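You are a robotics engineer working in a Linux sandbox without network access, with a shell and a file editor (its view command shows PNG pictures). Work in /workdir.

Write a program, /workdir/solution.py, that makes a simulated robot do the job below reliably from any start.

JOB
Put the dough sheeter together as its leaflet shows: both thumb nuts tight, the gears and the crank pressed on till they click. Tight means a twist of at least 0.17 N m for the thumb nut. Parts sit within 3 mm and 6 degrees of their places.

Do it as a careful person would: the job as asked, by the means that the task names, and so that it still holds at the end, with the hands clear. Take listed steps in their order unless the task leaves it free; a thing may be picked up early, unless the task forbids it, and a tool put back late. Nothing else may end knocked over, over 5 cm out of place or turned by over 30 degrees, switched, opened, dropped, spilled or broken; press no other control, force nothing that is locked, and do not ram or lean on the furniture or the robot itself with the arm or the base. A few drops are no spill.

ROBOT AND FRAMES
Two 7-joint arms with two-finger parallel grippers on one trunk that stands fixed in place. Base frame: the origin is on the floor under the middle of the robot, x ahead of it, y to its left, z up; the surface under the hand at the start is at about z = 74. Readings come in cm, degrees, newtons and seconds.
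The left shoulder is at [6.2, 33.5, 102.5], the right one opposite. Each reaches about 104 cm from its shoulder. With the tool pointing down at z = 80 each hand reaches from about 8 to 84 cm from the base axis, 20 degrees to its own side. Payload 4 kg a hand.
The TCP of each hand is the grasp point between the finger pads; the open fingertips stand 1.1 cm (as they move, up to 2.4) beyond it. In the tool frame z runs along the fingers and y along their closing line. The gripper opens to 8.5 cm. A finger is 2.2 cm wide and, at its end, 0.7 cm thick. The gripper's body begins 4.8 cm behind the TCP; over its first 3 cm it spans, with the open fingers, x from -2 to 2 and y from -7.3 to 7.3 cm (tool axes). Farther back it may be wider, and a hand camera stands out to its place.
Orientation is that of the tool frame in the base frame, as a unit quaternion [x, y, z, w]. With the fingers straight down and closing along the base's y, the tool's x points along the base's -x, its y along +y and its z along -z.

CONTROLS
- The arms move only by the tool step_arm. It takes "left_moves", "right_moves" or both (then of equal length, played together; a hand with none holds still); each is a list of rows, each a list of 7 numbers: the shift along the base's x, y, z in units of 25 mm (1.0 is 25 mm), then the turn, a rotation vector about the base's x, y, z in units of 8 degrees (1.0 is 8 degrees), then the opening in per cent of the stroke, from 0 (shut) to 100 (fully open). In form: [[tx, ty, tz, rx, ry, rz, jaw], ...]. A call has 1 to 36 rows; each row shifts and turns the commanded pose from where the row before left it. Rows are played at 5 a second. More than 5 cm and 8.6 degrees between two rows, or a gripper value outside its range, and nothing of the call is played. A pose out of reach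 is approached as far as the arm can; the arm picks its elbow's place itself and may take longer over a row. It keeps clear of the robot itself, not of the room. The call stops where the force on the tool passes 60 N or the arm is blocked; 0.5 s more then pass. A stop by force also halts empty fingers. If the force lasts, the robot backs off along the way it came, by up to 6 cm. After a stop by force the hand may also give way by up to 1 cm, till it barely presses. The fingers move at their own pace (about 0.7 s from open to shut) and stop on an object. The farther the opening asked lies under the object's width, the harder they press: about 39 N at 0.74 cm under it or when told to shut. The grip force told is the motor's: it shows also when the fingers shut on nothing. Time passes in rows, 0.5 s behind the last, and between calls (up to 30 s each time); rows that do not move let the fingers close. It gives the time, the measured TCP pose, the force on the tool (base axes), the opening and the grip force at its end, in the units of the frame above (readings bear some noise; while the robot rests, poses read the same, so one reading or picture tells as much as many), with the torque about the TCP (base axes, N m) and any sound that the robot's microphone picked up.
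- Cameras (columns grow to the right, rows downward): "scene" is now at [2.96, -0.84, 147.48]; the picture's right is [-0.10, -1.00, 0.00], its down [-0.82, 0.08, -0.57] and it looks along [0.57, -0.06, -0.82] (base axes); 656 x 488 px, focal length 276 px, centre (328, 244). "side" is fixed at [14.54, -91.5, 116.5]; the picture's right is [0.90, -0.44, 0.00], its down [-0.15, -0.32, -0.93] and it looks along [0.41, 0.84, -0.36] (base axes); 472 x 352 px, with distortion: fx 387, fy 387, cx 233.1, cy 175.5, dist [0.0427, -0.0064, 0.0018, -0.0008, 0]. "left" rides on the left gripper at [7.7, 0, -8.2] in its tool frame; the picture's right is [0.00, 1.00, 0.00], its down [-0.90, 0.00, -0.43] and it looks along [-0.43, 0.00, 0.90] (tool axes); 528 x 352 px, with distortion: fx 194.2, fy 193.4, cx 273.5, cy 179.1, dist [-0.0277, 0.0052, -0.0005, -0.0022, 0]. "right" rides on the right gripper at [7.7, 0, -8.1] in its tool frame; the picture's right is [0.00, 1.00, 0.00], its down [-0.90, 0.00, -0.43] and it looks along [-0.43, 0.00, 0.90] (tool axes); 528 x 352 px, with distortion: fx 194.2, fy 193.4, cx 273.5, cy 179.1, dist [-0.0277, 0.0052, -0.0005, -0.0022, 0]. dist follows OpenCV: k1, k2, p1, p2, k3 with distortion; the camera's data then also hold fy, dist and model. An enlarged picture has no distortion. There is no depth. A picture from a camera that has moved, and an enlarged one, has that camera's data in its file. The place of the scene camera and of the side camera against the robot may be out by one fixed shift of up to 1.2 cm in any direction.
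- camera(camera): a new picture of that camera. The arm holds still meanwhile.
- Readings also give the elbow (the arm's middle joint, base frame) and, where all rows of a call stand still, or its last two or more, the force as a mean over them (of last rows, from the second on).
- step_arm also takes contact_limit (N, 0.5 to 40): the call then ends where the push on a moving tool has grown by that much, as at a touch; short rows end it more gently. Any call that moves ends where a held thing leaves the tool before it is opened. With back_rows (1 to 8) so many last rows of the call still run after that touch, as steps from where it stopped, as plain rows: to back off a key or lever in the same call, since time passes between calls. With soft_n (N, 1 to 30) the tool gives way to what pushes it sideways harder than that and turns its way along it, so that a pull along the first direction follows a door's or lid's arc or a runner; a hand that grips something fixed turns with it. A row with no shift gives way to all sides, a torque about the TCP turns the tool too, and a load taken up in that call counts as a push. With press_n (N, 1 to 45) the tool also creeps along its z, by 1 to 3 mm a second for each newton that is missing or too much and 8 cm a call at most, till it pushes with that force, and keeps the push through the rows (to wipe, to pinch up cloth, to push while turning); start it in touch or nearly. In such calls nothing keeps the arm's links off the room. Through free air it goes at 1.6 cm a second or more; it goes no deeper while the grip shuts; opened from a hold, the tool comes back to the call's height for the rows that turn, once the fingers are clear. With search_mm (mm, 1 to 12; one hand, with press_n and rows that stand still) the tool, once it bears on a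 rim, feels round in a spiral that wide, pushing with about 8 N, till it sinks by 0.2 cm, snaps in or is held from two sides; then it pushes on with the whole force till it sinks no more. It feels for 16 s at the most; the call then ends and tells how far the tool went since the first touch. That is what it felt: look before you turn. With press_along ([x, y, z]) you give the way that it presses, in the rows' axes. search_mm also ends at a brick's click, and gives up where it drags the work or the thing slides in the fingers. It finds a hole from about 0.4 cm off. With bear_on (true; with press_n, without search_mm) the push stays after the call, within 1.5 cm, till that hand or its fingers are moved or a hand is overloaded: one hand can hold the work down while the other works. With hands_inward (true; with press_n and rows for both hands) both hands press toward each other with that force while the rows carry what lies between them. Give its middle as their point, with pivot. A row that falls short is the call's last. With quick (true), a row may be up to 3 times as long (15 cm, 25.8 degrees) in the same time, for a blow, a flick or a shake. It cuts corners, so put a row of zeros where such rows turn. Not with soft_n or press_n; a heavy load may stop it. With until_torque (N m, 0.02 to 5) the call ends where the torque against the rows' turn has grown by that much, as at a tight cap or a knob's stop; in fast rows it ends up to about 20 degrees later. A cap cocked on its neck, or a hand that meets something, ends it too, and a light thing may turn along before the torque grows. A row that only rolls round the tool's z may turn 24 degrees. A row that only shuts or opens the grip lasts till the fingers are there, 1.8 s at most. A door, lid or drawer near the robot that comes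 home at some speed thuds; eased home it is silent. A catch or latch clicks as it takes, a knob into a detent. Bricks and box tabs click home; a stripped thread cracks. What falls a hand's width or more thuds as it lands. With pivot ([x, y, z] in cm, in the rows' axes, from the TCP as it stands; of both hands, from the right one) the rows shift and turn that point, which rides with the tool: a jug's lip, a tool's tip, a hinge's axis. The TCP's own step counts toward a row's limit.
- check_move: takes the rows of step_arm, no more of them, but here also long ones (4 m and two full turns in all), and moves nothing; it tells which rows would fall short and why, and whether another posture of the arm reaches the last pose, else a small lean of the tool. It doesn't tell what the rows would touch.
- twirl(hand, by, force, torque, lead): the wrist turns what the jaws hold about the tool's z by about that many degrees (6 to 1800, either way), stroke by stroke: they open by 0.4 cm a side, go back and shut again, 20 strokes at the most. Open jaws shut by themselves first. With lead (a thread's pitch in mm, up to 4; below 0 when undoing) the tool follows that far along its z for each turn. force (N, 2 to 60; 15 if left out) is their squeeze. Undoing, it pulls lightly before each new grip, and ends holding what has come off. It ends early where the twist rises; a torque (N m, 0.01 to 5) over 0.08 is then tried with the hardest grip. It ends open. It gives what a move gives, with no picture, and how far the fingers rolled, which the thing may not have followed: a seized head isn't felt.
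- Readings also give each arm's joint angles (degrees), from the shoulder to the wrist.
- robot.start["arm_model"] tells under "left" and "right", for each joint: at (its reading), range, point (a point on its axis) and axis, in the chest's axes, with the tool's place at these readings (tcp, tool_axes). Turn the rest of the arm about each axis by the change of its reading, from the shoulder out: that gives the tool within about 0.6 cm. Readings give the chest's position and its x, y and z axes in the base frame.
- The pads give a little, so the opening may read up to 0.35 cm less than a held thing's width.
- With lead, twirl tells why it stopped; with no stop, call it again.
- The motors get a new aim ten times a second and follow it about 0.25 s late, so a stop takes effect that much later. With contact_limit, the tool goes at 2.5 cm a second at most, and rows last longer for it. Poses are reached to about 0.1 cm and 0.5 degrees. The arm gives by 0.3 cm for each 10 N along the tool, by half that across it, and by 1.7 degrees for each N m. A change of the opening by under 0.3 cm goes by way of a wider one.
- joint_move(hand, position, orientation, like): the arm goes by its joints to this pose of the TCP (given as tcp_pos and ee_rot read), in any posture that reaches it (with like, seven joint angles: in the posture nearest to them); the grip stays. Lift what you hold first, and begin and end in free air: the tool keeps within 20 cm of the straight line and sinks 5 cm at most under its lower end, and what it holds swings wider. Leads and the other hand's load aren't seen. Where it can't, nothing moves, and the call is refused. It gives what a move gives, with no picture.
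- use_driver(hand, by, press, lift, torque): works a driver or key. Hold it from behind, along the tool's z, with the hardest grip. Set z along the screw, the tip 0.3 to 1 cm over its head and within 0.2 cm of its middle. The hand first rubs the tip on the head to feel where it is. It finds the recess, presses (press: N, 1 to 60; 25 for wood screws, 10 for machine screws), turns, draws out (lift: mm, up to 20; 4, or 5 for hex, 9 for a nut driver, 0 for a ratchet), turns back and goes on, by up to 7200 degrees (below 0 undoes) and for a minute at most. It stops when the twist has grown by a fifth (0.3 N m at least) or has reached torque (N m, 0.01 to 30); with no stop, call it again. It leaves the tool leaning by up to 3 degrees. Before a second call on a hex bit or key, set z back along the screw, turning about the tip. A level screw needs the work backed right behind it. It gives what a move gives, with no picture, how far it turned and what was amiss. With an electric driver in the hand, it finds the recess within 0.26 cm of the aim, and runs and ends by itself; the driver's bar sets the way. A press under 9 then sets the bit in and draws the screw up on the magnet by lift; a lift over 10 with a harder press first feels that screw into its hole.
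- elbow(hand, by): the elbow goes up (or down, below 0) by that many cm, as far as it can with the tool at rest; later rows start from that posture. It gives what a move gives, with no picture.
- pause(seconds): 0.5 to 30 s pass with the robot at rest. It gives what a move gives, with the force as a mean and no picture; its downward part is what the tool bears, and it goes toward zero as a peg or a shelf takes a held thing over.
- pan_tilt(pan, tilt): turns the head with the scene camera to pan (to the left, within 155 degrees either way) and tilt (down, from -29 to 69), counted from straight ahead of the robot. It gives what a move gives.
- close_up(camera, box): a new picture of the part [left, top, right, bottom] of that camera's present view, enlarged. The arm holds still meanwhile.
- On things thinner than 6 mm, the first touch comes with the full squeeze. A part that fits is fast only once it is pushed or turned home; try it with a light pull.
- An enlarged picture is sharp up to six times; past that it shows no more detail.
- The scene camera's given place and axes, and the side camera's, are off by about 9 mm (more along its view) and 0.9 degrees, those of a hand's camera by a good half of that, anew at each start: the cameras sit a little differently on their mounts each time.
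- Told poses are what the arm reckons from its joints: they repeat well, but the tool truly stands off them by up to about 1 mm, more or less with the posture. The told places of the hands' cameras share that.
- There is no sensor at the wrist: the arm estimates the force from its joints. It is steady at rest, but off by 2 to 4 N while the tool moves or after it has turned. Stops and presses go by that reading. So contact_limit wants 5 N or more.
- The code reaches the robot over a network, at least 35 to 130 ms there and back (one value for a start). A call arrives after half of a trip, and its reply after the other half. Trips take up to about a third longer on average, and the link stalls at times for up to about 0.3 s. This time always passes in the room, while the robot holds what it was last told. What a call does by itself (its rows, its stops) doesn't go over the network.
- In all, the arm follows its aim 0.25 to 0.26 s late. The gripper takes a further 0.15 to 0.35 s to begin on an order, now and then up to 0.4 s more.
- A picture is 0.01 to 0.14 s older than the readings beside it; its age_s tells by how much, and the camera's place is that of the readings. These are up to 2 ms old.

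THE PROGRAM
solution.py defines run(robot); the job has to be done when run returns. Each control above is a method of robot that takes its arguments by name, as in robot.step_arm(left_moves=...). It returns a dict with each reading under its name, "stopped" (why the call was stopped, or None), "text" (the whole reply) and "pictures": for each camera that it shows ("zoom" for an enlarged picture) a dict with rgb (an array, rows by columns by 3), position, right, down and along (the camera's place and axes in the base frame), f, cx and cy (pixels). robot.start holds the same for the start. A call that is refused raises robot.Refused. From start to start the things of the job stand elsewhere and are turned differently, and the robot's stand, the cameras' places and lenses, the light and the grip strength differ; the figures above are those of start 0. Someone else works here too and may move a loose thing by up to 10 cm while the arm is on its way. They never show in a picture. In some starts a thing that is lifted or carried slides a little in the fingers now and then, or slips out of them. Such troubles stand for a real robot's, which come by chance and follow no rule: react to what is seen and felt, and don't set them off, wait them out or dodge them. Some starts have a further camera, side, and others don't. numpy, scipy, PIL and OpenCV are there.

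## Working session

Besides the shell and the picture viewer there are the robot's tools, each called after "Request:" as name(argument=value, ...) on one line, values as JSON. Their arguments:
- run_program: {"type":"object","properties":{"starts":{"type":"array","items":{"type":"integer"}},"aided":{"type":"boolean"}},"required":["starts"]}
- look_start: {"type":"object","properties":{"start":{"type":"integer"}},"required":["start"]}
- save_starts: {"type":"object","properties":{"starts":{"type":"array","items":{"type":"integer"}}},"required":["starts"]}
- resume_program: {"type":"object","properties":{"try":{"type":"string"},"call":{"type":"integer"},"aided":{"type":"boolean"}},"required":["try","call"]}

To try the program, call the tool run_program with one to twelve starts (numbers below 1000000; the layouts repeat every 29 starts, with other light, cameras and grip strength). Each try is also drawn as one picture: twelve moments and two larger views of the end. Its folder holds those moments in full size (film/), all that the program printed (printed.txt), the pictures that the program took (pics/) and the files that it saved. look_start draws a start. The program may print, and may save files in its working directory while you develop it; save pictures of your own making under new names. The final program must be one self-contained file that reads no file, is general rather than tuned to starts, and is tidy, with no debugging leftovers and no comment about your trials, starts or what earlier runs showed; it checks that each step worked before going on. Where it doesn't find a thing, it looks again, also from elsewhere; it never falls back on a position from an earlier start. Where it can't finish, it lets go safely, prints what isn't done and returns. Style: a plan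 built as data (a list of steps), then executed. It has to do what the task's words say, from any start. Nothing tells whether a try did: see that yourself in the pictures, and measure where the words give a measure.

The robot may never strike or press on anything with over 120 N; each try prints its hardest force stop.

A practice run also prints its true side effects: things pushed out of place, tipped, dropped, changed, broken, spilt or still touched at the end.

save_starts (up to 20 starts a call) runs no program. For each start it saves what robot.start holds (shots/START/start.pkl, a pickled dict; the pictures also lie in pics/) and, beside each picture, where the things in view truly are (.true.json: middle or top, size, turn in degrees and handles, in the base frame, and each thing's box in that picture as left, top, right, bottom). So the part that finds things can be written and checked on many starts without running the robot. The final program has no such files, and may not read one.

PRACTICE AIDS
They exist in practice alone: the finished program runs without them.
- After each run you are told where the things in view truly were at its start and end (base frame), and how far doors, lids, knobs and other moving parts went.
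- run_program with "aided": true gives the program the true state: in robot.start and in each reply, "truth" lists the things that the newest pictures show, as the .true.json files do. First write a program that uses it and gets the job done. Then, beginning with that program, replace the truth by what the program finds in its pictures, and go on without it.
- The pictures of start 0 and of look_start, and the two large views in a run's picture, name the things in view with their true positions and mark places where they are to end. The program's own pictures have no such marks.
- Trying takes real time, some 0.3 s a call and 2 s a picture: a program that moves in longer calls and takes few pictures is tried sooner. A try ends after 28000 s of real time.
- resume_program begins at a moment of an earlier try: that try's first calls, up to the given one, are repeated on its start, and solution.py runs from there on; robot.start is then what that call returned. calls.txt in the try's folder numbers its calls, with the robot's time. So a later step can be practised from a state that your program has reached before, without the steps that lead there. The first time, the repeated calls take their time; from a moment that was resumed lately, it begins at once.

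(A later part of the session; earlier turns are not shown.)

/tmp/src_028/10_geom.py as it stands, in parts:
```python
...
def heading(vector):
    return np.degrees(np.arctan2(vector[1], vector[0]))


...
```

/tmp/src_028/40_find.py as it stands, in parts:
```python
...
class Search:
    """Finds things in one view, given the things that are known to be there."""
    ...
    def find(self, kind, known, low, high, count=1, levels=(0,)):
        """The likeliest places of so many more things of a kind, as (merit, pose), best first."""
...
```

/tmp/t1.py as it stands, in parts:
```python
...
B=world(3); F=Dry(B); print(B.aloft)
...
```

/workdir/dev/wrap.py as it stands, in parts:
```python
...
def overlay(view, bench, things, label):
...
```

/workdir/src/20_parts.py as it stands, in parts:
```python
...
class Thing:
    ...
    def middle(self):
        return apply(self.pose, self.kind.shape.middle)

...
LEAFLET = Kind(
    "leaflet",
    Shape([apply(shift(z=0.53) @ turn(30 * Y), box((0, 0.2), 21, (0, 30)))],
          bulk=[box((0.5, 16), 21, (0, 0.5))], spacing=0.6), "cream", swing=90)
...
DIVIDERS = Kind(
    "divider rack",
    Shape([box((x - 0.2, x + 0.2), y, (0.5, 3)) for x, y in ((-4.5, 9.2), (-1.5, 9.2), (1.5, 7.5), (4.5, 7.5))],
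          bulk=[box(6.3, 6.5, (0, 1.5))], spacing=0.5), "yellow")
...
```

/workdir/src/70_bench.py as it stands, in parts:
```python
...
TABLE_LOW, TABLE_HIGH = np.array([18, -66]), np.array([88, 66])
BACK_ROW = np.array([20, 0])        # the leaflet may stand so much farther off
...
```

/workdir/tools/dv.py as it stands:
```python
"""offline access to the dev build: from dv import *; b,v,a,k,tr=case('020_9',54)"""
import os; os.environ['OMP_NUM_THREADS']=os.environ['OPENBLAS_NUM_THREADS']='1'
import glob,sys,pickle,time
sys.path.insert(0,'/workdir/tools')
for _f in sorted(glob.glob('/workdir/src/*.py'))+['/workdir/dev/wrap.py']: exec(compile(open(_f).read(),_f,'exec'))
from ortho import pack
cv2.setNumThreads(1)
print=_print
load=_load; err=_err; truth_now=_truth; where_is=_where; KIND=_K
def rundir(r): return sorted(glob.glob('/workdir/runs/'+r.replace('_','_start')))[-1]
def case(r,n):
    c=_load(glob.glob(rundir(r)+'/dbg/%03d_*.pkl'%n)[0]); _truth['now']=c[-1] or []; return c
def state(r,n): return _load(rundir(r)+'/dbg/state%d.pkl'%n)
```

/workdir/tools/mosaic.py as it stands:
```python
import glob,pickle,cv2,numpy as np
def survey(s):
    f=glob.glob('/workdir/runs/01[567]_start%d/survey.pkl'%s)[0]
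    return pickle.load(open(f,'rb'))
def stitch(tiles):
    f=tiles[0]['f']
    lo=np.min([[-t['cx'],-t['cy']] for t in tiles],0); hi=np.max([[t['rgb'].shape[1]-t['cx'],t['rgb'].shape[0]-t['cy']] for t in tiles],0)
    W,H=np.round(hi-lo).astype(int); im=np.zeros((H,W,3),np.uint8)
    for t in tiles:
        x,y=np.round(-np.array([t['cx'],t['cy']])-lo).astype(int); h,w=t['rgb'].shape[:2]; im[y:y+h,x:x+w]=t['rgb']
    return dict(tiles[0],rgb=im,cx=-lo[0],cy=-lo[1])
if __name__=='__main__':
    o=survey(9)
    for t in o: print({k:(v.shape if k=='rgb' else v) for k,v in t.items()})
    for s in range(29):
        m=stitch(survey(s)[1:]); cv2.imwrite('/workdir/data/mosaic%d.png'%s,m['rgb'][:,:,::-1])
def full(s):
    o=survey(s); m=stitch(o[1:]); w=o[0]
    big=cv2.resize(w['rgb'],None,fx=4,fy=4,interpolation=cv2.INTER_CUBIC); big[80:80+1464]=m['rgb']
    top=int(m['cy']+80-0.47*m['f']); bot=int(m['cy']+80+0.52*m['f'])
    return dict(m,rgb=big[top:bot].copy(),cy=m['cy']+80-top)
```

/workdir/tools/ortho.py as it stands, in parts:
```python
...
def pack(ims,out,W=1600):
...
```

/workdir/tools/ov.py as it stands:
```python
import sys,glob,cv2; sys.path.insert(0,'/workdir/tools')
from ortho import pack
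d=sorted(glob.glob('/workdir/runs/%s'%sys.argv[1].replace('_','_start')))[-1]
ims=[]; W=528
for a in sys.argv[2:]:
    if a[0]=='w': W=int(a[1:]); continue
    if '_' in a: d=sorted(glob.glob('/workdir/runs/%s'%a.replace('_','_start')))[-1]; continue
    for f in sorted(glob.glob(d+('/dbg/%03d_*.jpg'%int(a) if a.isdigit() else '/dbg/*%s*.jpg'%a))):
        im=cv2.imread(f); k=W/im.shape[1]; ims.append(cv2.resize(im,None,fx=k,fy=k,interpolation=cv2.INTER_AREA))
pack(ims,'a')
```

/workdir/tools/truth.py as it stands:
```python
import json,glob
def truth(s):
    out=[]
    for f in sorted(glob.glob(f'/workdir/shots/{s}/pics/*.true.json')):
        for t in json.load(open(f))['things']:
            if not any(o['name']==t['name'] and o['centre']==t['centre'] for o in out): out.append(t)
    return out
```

```bash
cd /workdir && python3 tools/ov.py 028_58 w700 163 166
```

```text
(no output)
```

View /workdir/view/a.png

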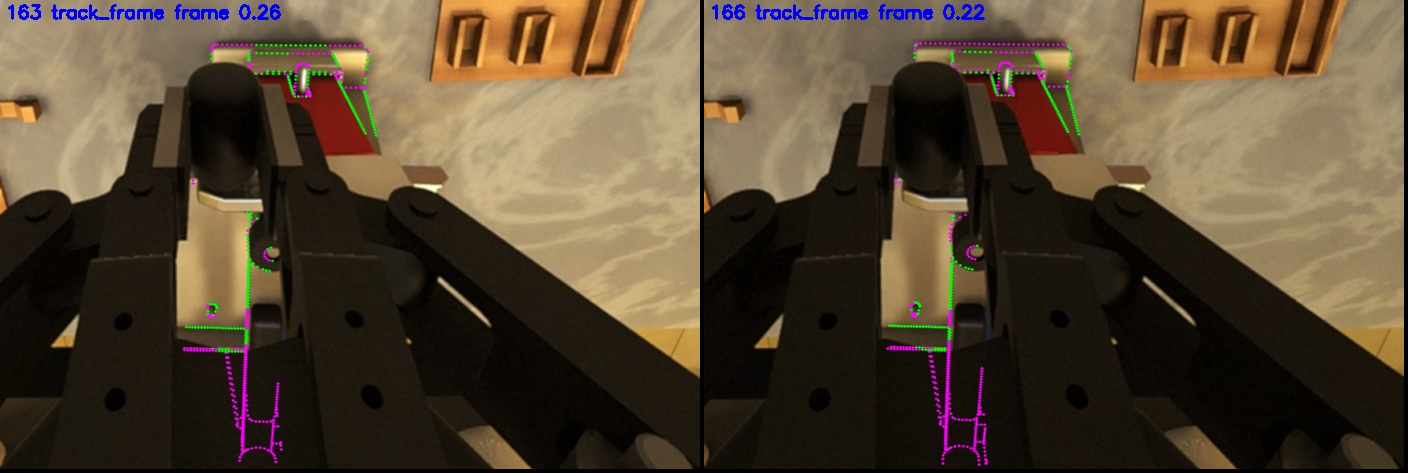

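```bash
cd /workdir && tools/l 028_58 1 1 "xxx" | cut -c1-150; tools/l 028_58 19 19 "track_frame" | grep -E "route|pick"; python3 tools/ov.py 028_57 w650 130 131 152 159
```

```text
 65.4 STEP 1 call 37 real 201 cpu 44: have the frame within reach
 65.4 needed_pushes [array([-6., -., -., -., -., -.])]
 65.4 route bearing cap left cost 1.0 w 2.0 tilts [0, 1] open [3.5, 3.5] 
 100.4 #9 study bearing cap .52/(.63/43 .54/45) d[-.16 .57 .36 9.82 -.47 4.07] [33.73 .16 76.32] yaw 10.3 up [.03 .17 .98] low -.06 ERR [.03 .16 -.08]
 100.4 route bearing cap left cost 2.0 w 2.0 tilts [0, 10] open [3.5, 3.5] 
 112.5 #10 settle bearing cap .70/33 d[.05 .08 .01 .29 -.05 -.14] [33.76 .24 76.34] yaw 10.2 up [.03 .18 .98] low -.04 ERR [.06 .24 -.06]
 121.6 pick bearing cap True w 1.99
 124.2 #11 track_hold bearing cap .65/26 d[-.01 .02 -.01 -.01 .24 .05] ERR [-.02 .19 .01]
 131.8 c52 left {'contact_limit': 7} [48.01, 8.03, 78.91] F [-.8, .3, -.5] T [-.06, .13, .15] w 1.99 21: TOUCH 
 134.8 set_down [48.01 7.97 86.9 ]
 164.2 #12 find_frame True .54/435 ERR [-.13 .04 .08]
 164.2 push_frame [-6. -. -. -. -. -.] -> [49.17 -8.16 82.98] yaw -3.1 low .01
 164.2 needed_pushes []
1094.2 route gear guard NONE
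1103.2 route gear guard NONE
1103.2 route gear guard right cost .1 w 3.0 tilts [0, 0] open [4.5, 4.5] 
1121.2 pick gear guard True w 3.00
1135.7 route gear guard NONE
1145.2 route gear guard NONE
1145.2 route gear guard right cost .0 w 3.0 tilts [0, 0] open [4.5, 4.5] 
1167.8 pick gear guard True w 3.00
1179.1 route gear guard NONE
1185.3 route gear guard NONE
1185.3 route gear guard right cost .0 w 3.0 tilts [0, 0] open [4.5, 4.5] 
1203.0 pick gear guard True w 3.00
1214.2 route gear guard NONE
1223.0 route gear guard NONE
1223.0 route gear guard right cost .0 w 3.0 tilts [0, 0] open [4.5, 4.5] 
1244.3 pick gear guard True w 3.00
1255.3 route gear guard NONE
1263.4 route gear guard right cost 6.6 w 5.8 tilts [15, 15] open [7.3, 7.3] 
1283.8 pick gear guard True w 5.80
1313.0 route gear guard NONE
1321.8 route gear guard NONE
1321.8 route gear guard left cost 1.6 w 3.0 tilts [0, 0] open [4.5, 4.5] 
1346.6 pick gear guard True w 3.00
1360.8 route gear guard NONE
1370.6 route gear guard right cost 7.9 w 5.8 tilts [15, 15] open [7.3, 7.3] 
1401.0 pick gear guard True w 5.80
```

View /workdir/view/a.png

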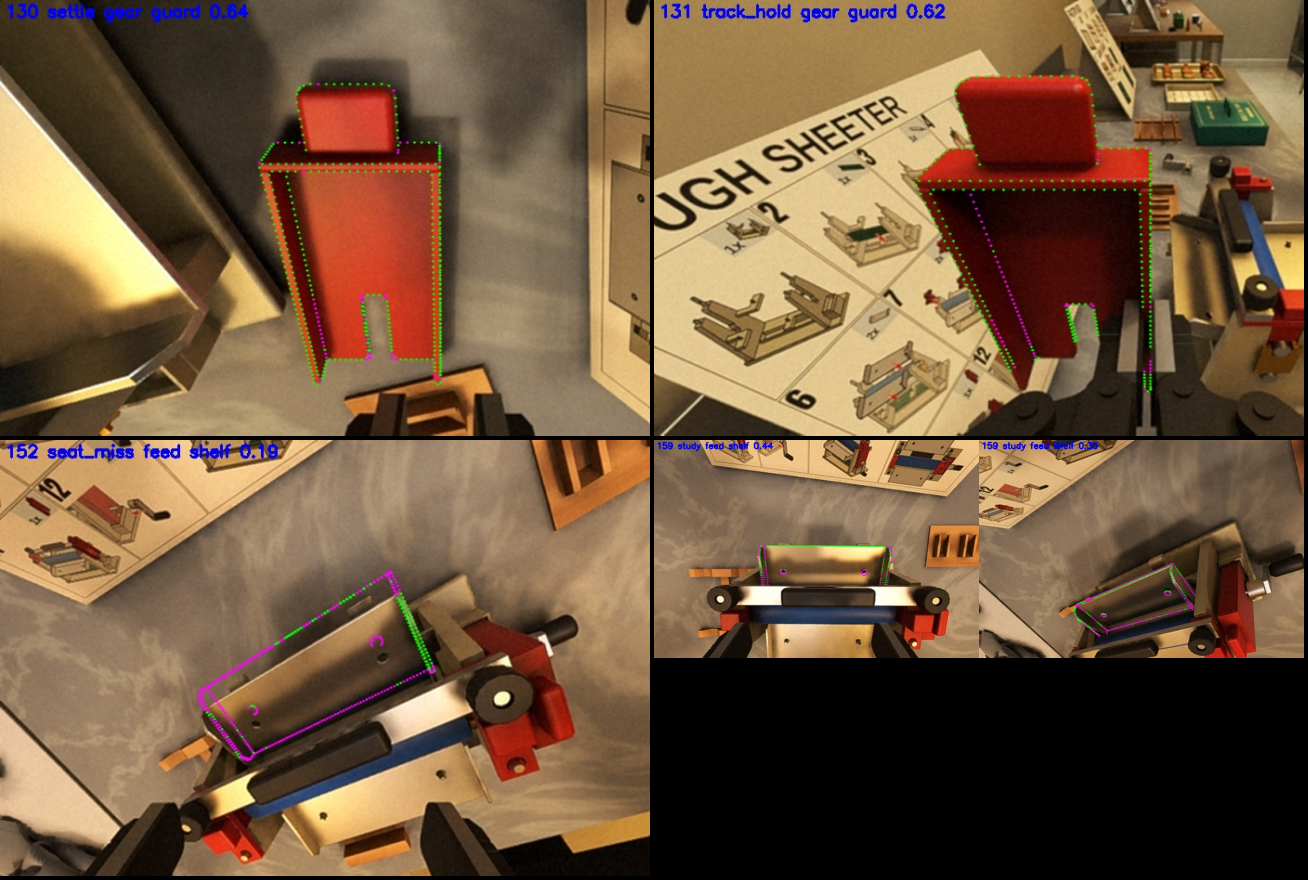

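```bash
cd /workdir && tools/l 028_54 18 19 "track_frame" | cut -c1-190 | head -60; cat tools/tplan.py
```

```text
1022.4 STEP 18 call 417 real 1518 cpu 149: press the black gear on the blue roller
1022.4 route black gear right cost 3.6 w 4.4 tilts [24, 15] open [5.9, 5.9] 
1034.2 #120 study black gear .58/(.47/44 .45/45) d[.08 .04 -.33 .56 -.33 -.36] [56.67 -12.43 76.51] yaw -90.4 low .29 ERR [.07 -.03 .01]
1034.2 tip_merit .47 ERR [.07 -.03 .01]
1034.2 tip_merit .29 ERR [.07 -.03 .01]
1034.2 route black gear right cost 3.7 w 4.4 tilts [24, 15] open [5.9, 5.9] 
1050.2 #121 settle black gear .58/49 d[-.01 -.02 .04 -.63 -.05 .5 ] [56.65 -12.42 76.56] yaw -89.9 up [. -.02 1. ] low .34 ERR [.05 -.02 .06]
1059.5 c432 right {} [56.69, -13.2, 94.36] F [.4, 1.1, .7] T [-.11, .09, .07] w .0 11: the held thing left the tool 
1059.5 pick black gear None w .00
1059.5 Setback (press the black gear on the blue roller): the black gear slipped out of the fingers
1063.3 #122 likeliest black gear [71.69 -15.58 77.65] ERR [-5.31 40.92 2.85]
1082.7 #123 study black gear .07/(.06/51 .00/0) d[. . . . . .] [71.69 -15.58 77.65] yaw 42.7 up [-. . -1.] low 1.43 ERR [-5.31 40.92 2.85]
1098.1 #124 likeliest black gear [77.28 -56.61 74.77] ERR [.28 -.11 -.03] tilt 6 [76. -55.64 75.98] ERR [-1. .86 1.18]
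1123.3 #125 study black gear .07/(.05/23 .04/47) d[. . . . . .] [77.28 -56.61 74.77] yaw 95.1 up [1. .02 -.05] low .05 ERR [.28 -.11 -.03]
1142.6 #126 study black gear .04/(.04/39 .51/33) d[-1.16 -.93 -.96 -108.52 -4.17 3.43] [77.02 -56.53 74.85] yaw 90.2 up [.99 .03 -.1 ] low .02 ERR [.02 -.03 .05]
1194.2 #131 likeliest black gear [45.17 15.73 79.16] ERR [-31.83 72.23 4.36]
1214.5 #132 study black gear .30/(.21/31 .21/31) d[-1.54 2.82 2.26 99.63 -107.32 24.3 ] [48. 14.19 76.91] yaw -178.9 up [-.58 -.13 .8 ] low .77 ERR [-29. 70.69 2.11]
1241.8 #136 likeliest black gear [56.97 1.62 79.03] ERR [-20.03 58.12 4.23] tilt 6 [57.32 -28.07 76.61] ERR [-19.68 28.43 1.81]
1264.6 #137 study black gear .05/(.14/46 .05/33) d[. . . . . .] [56.97 1.62 79.03] yaw -90.0 up [-.1 .54 .84] low 2.76 ERR [-20.03 58.12 4.23]
1282.4 #139 study black gear .04/(.02/45 .03/52) d[. . . . . .] [57.32 -28.07 76.61] yaw -63.7 up [.65 .58 -.49] low .53 ERR [-19.68 28.43 1.81]
1329.4 #143 likeliest black gear [59.06 21.57 79.24] ERR [-17.94 78.07 4.44]
1341.3 #144 study black gear .06/(.09/27 .05/35) d[. . . . . .] [59.06 21.57 79.24] yaw -90.2 low 3.02 ERR [-17.94 78.07 4.44]
1415.0 #154 likeliest black gear [22.03 46.56 77.7 ] ERR [-54.97 103.06 2.9 ]
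1426.8 #155 study black gear .04/(.04/52 .06/50) d[. . . . . .] [22.03 46.56 77.7 ] yaw -80.9 low 1.48 ERR [-54.97 103.06 2.9 ]
1440.7 #156 likeliest black gear [21.9 -16.42 79.24] ERR [-55.1 40.08 4.44]
1453.9 #157 study black gear .06/(.06/44 .05/52) d[. . . . . .] [21.9 -16.42 79.24] yaw -109.4 low 3.02 ERR [-55.1 40.08 4.44]
1469.4 #158 likeliest black gear [76.99 -56.32 75.12] ERR [-.01 .18 .32] tilt 6 [75.83 -54.53 77.43] ERR [-1.17 1.97 2.63]
1489.5 #159 study black gear .08/(.04/37 .13/35) d[. . . . . .] [76.99 -56.32 75.12] yaw 79.0 up [1. .03 -.01] low .46 ERR [-.01 .18 .32]
1509.0 #160 study black gear .06/(.49/34 .06/36) d[-2.59 -1.72 -1.57 87.73 3.42 5.66] [76.99 -56.55 74.85] yaw 91.8 up [.99 -.03 .1 ] low .02 ERR [-.01 -.05 .05]
1525.8 #161 likeliest black gear [77.03 -56.42 75.09] ERR [.03 .08 .29]
1536.2 #162 study black gear .08/(.48/33 .07/39) d[-.21 -.02 -.11 89.72 -2.92 3.75] [77.02 -56.54 74.89] yaw 88.3 up [.99 -.1 .01] low .06 ERR [.02 .06 .29]
1551.9 #163 likeliest black gear [47.04 -56.46 79.24] ERR [-29.96 .14 4.64]
1564.4 #164 study black gear .05/(.02/51 .04/45) d[. . . . . .] [47.04 -56.46 79.24] yaw -.1 up [.03 -. -1. ] low 3.00 ERR [-29.96 .14 4.64]
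1564.4 Setback (press the black gear on the blue roller): the black gear is not to be seen
1572.7 #165 likeliest black gear [64. -58.95 79.23] ERR [-13. -2.35 4.63] tilt 0 [65.98 -58.73 76.81] ERR [-11.02 -2.13 2.21]
1580.6 #166 study black gear .03/(.02/51 .02/53) d[. . . . . .] [64. -58.95 79.23] yaw 93.4 up [.04 . -1. ] low 2.99 ERR [-13. -2.35 4.63]
1604.6 #167 study black gear .05/(.03/52 .03/53) d[. . . . . .] [65.98 -58.73 76.81] yaw -86.6 up [-.03 . 1. ] low .58 ERR [-11.02 -2.13 2.21]
1629.8 #168 likeliest black gear [77.29 -56.64 74.6 ] ERR [.29 -.04 -. ] tilt 0 [74.4 -54.46 77.34] ERR [-2.6 2.14 2.74]
1658.2 #169 study black gear .05/(.53/36 .04/37) d[.02 -.11 -.24 -.2 .04 -.07] [77.05 -56.55 74.62] yaw 68.6 up [1. . -.] low .02 ERR [.05 .05 .02]
1676.4 #170 study black gear .78/(.52/37 .54/35) d[-2.68 -2.31 -2.54 -.26 -.91 .32] [77.04 -56.59 74.62] yaw 143.9 up [1. -. -.] low .01 ERR [.04 .01 .02]
1676.4 tip_merit .73 ERR [.04 .01 .02]
1676.4 tip_merit .31 ERR [.04 .01 .02]
1676.4 route black gear right cost 10.3 w 4.4 tilts [60, 30] open [5.9, 5.9] 
1688.7 #171 settle black gear .54/24 d[.02 .02 .03 .05 .07 -.01] [77.01 -56.57 74.64] yaw 31.6 up [1. -. .] low .03 ERR [.01 .03 .04]
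1698.2 pick black gear True w 4.24
1698.2 REFUSED joint_move was refused: it found no way there; nothing moved [53.2842491589662, -3.1737215672845105, 98.40685536257827]
1705.1 #172 track_hold black gear .74/18 d[.04 .02 .09 -.06 -1.38 .06] ERR [-.02 .03 .09]
1711.7 #174 track_hold black gear .58/19 d[.01 -. -.03 -.05 .13 .07] ERR [-.02 .02 .04]
1716.5 c661 right {'contact_limit': 7} [53.33, -.6, 86.44] F [-.4, -1.6, -1.2] T [.21, -.14, -.14] w 4.24 11: TOUCH snap 
1716.5 feel_home tool-goal in frame [-.12 -. .06] rot [.15 .18 -. ]
1719.5 #177 seat_miss black gear .48/23 d[.1 -.03 -.02 -.05 -.57 -.07] [.04 .34] ERR [-. -.12 -.01]
1719.5 STEP 19 call 664 real 2558 cpu 537: stand the gear guard in its pocket
1719.5 route gear guard NONE
1729.6 #178 study gear guard .61/(.63/23 .59/62) d[-.04 . .04 -.21 -.04 .1 ] [71.3 -18.67 80.21] yaw 25.2 low .01 ERR [. -.07 .01]
1729.6 route gear guard NONE
1729.6 route gear guard right cost 2.0 w 1.0 tilts [0, 0] open [2.5, 2.5] 
1744.9 #179 settle gear guard .68/28 d[.02 .03 . .26 .15 -.16] [71.34 -18.65 80.21] yaw 25.0 low .01 ERR [.04 -.05 .01]
1753.9 pick gear guard True w 1.00
1759.8 #180 track_hold gear guard .77/17 d[-.02 .02 . .27 .14 -.07] ERR [-.02 -.09 .07]
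1766.6 c681 right {'contact_limit': 7} [34.0, 10.01, 87.09] F [.1, -1.4, -.7] T [.12, .03, .12] w 1.0 16: TOUCH 
import sys; sys.path.insert(0,'/workdir/tools')
import dv
from dv import *
from truth import truth
TN=dv._TN
def world(s):
    T=truth(s); W=[Thing(KIND[n],w) for n,w in pickle.load(open('/workdir/data/found%d.pkl'%s,'rb'))]
    for k in KINDS:
        tt=[t for t in T if t['name']==TN.get(k.name,k.name) and k is not CRANK]
        for t in tt:
            c=[w for w in W if w.kind is k and np.linalg.norm(w.middle-t['centre'])<4]
            if c: c[0].pose=pose(t['centre']-c[0].middle)@c[0].pose; c[0].ok=1
            else: w=Thing(k,pose(t['centre'])@turn(Z*t['yaw'])@pose(-k.shape.middle)); w.ok=1; W.append(w); c=[w]
            if t['tilt']==0 and k not in(BLACK_GEAR,BRASS_GEAR): c[0].pose=pose(t['centre'])@turn(Z*heading(c[0].pose[:,0]))@pose(-k.shape.middle)
        if len(tt)==k.count: W=[w for w in W if w.kind is not k or hasattr(w,'ok')]
    for w in W:
        if not hasattr(w,'ok') and w.kind is not FRAME:
            f=flattened(w.kind,w.pose)[0]; ray=np.array([3,0,147])-w.middle; w.pose=pose(ray/ray[2]*(TABLE-lowest(w.kind.shape,f)))@f
    B=Bench(); B.place_frame(W[0].pose); B.things+=W[1:]; B.ground=[w.middle[:2] for w in W]
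    return B
class Dry(Fitter):
    """the fitter with the robot left out"""
    def __init__(s,B): s.bench=B; s.hand=type('H',(),dict(name='left',held=None))(); s.out=[]; s.shunned=[]; s.stale=[]
    def push_frame(s,p): s.out.append('push%s'%p[[0,1,5]].astype(int)); s.bench.place_frame(s.bench.frame.pose@nudge(p))
    def hand_over(s,g):
        h=s.hand; w=meeting(s.bench.aloft,{h.name:h.grasp,OTHER[h.name]:g}); s.out.append('[over %s%.0f tilt %.0f x %.1f %.1f]'%(h.name[0],s.last.cost,dv._tilt(w@g.pose),h.grasp.pose[0,3],g.pose[0,3])); h.name=OTHER[h.name]
        s.last=best_route(h.held.kind,[s.seat_berth(s.step)],s.bench.others(h.held),{h.name:0},[g])
    def fit(s,st): s.step=st; Fitter.fit(s,st)
    def inspect(s,t,name=None): t.studied=True
    def pick(s,t,r):
        h=s.hand; h.name,h.held,h.grasp,h.hold=r.hand,t,r.grasp,inverse(r.grasp.pose); s.last=r; t.way=None; return True
    def set_down(s,spots=()):
        t=s.hand.held; t.pose=spots[0]; s.hand.held=None; s.out.append('[%s %s%.0f>%.0f,%.0f%s]'%(t.kind.name.split()[-1],s.last.hand[0],s.last.cost,*t.middle[:2],'' if flattened(t.kind,t.pose)[1] else ' TIPPED'))
    def bring_home(s,step):
        t=s.hand.held; t.seat=inverse(s.bench.frame.pose)@s.last.visits[0].pose; s.bench.place_frame(s.bench.frame.pose); s.hand.held=None; s.out.append('%s%.0f'%(s.last.hand[0],s.last.cost))
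def one(s):
    F=Dry(world(s)); t0=time.time(); B=F.bench
    try:
        F.bring_near(None); F.out.append('%.0fs'%(time.time()-t0))
        for st in PLAN[2:]:
            if st.action is Fitter.screw: F.out.append('.' if F.reaches(st) else '!TURN')
            elif st.action in (Fitter.fit,Fitter.make_room): getattr(F,st.action.__name__)(st)
    except Setback as e: F.out.append('!! %s'%e)
    print('%2d'%s,' '.join(F.out),'%.0fs'%(time.time()-t0),flush=True)
if __name__=='__main__':
    import multiprocessing as mp
    with mp.Pool(2) as p: p.map(one,[int(a) for a in sys.argv[1:]] or range(29),1)
```

```bash
cd /workdir && python3 tools/ov.py 028_54 w700 124 126 160 162
```

```text
(no output)
```

View /workdir/view/a.png

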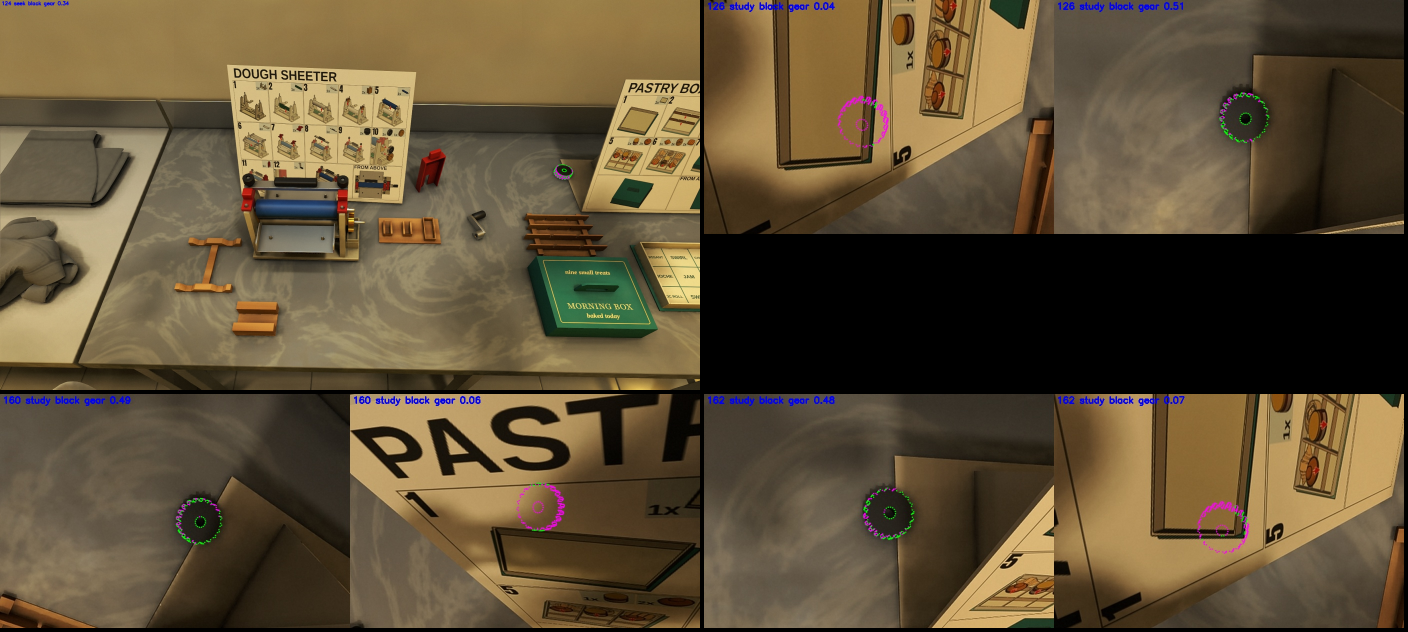

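```bash
cd /workdir && cat tools/tfind.py; ls runs | tr '\n' ' ' | fold -w 2000 | tail -1 | cut -c1-100; ls runs/028_start52/dbg | head -20 | tr '\n' ' '; du -sh runs; df -h /workdir | tail -1
```

```text
import sys; sys.path.insert(0,'/workdir/tools')
import dv
from dv import *
from mosaic import full
from truth import truth
for a in sys.argv[1:]:
    if '=' in a: exec(a,dv.__dict__)
TN=dv._TN
def one(s):
    m=full(s); H=Head(None); v=View(m,Belief(told_pose(m)),H.mount); T=truth(s); t=time.time()
    S=Search(v); out=[]; B=Bench(); B.add_found(S,LEAFLET,TABLE_LOW+BACK_ROW,TABLE_HIGH+BACK_ROW); B.find_frame(S,TABLE_LOW,TABLE_HIGH)
    f=[x for x in T if x['name']=='sheeter frame'][0]; true=on_table(pose(f['centre'])@turn(Z*f['yaw'])@pose(-FRAME.shape.middle))
    out.append('FLIP' if distance(true,B.frame.pose)[1]>90 else '    ')
    try: H.align(v,B.frame.pose,true)
    except Setback: out.append('ALIGN')
    B.things=[]; B.place_frame(true); known=B.things
    for k in KINDS:
        r=S.find(k,known,*np.array([TABLE_LOW, TABLE_HIGH]) + BACK_ROW * (k is LEAFLET),k.count)
        for i in range(k.count):
            if i>=len(r): out.append('--  '); continue
            merit,w=r[i]; e=' '; th=Thing(k,w)
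            d=[np.linalg.norm((th.middle-x['centre'])) for x in T if x['name']==TN.get(k.name,k.name)]
            if d and min(d)>1.5 and len(d)==k.count and k is not CRANK: e='*' if min(d)>3 else '+'
            if merit>(.28 if k.grips else .22): known.append(th)
            out.append('%2.0f%s'%(100*merit,e))
    print('%2d'%s,''.join(out).replace(' (','('),'%.0fs'%(time.time()-t),flush=True)
    pickle.dump([(t.kind.name,t.pose) for t in known],open('/workdir/data/found%d.pkl'%s,'wb'))
    cv2.imwrite('/workdir/view/found%d.png'%s,overlay(v,B,known,str(s))[0])
if __name__=='__main__':
    import multiprocessing as mp
    print('       '+''.join(k.name[:3*k.count-1].ljust(3*k.count) for k in KINDS))
    with mp.Pool(2) as p: p.map(one,[int(a) for a in sys.argv[1:] if '=' not in a] or range(29),1)
003_start0 004_start9 005_start9 006_start9 007_start9 008_start9 009_start9 010_start9 011_start9 0
001_add_found.jpg 001_add_found.pkl 002_find_frame.jpg 002_find_frame.pkl 003_find_frame.jpg 003_find_frame.pkl 004_find_frame.jpg 004_find_frame.pkl 005_find_frame.jpg 005_find_frame.pkl 006_find_frame.jpg 006_find_frame.pkl 007_find_frame.jpg 007_find_frame.pkl 008_find_frame.jpg 008_find_frame.pkl 009_study.jpg 009_study.pkl 010_settle.jpg 010_settle.pkl 18G	runs
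/dev/vda        252G   22G   60G  27% /
```

```bash
cd /workdir && cat > /tmp/t7.py <<'EOF'
import sys; sys.path.insert(0,'/workdir/tools')
import dv
from dv import *
def one(r):
    b,v,a,k,tr=case(r,1); F=state(r,1); v.mount=F.head.mount; B=F.bench; t0=time.time()
    S=Search(v); L=[t for t in B.things if t.kind is LEAFLET]
    res=S.find(LEAFLET,[B.frame],TABLE_LOW+[20,-45],TABLE_HIGH+BACK_ROW,2); T=[Thing(LEAFLET,w) for _,w in res]
    D=[t.middle[:2] for t in B.things if t.kind is DIVIDERS]
    print(r,['%.2f %s %.0f'%(m,w[:3,3],heading(w[:,0])) for m,w in res],D,'%.0fs'%(time.time()-t0),flush=True)
    im=overlay(v,B,T,r)[0]; im=im[:im.shape[0]*3//4,im.shape[1]//4:]; return cv2.resize(im,None,fx=460/im.shape[1],fy=460/im.shape[1],interpolation=cv2.INTER_AREA)
import multiprocessing as mp
with mp.Pool(2) as p: pack(p.map(one,sys.argv[1:],1),'a')
EOF
python3 /tmp/t7.py 028_5{2,3,4,5,6,7,8,9} 026_3{0,1,3,5}
```

```text
028_52 ['0.86 [66.94 16.2  74.11] 9', '0.42 [ 92.41 -87.9   73.97] -1'] [array([ 56.43, -44.94])] 2s
028_53 ['0.87 [69.86  9.11 74.13] 7', '0.31 [ 68.05 -78.54  74.18] -0'] [array([ 61.03, -50.01])] 2s
028_54 ['0.83 [65.87  9.31 74.12] -2', '0.27 [95.01  5.4  74.5 ] -3'] [array([ 56.25, -50.02])] 1s
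028_55 ['0.86 [71.53  5.73 74.1 ] -9', '0.18 [86.35  7.77 73.85] -10'] [array([ 61.34, -60.27])] 2s
028_56 ['0.70 [65.55  8.12 74.14] -7', '0.21 [93.04  3.51 74.78] -10'] [array([ 55.62, -64.16])] 1s
028_57 ['0.77 [72.8   8.24 74.15] -7', '0.20 [86.92 11.23 74.35] -7'] [array([ 61.34, -54.9 ])] 2s
028_58 ['0.81 [71.06 -9.49 74.1 ] 1', '0.34 [ 86.57 -13.96  73.05] 1'] [array([ 60.69, -64.44])] 1s
026_30 ['0.67 [85.36 -7.95 72.84] 10', '0.28 [101.   -12.51  72.47] 13'] [array([ 71.01, -60.01])] 1s
028_59 ['0.67 [85.51 -9.01 72.89] 9', '0.32 [100.49 -11.92  73.06] 12'] [array([ 70.14, -59.28])] 1s
026_31 ['0.74 [78.25 12.2  74.15] -1', '0.17 [ 50.16 -18.89  74.56] 1'] [array([ 65.77, -49.6 ])] 1s
026_33 ['0.87 [73.09  2.18 74.14] -3', '0.27 [86.97  4.68 74.8 ] -3'] [array([ 61.01, -59.82])] 1s
026_35 ['0.69 [77.59 19.21 74.22] -15', '0.34 [ 73.09 -73.47  74.37] -0'] [array([ 65.91, -44.89])] 1s
```

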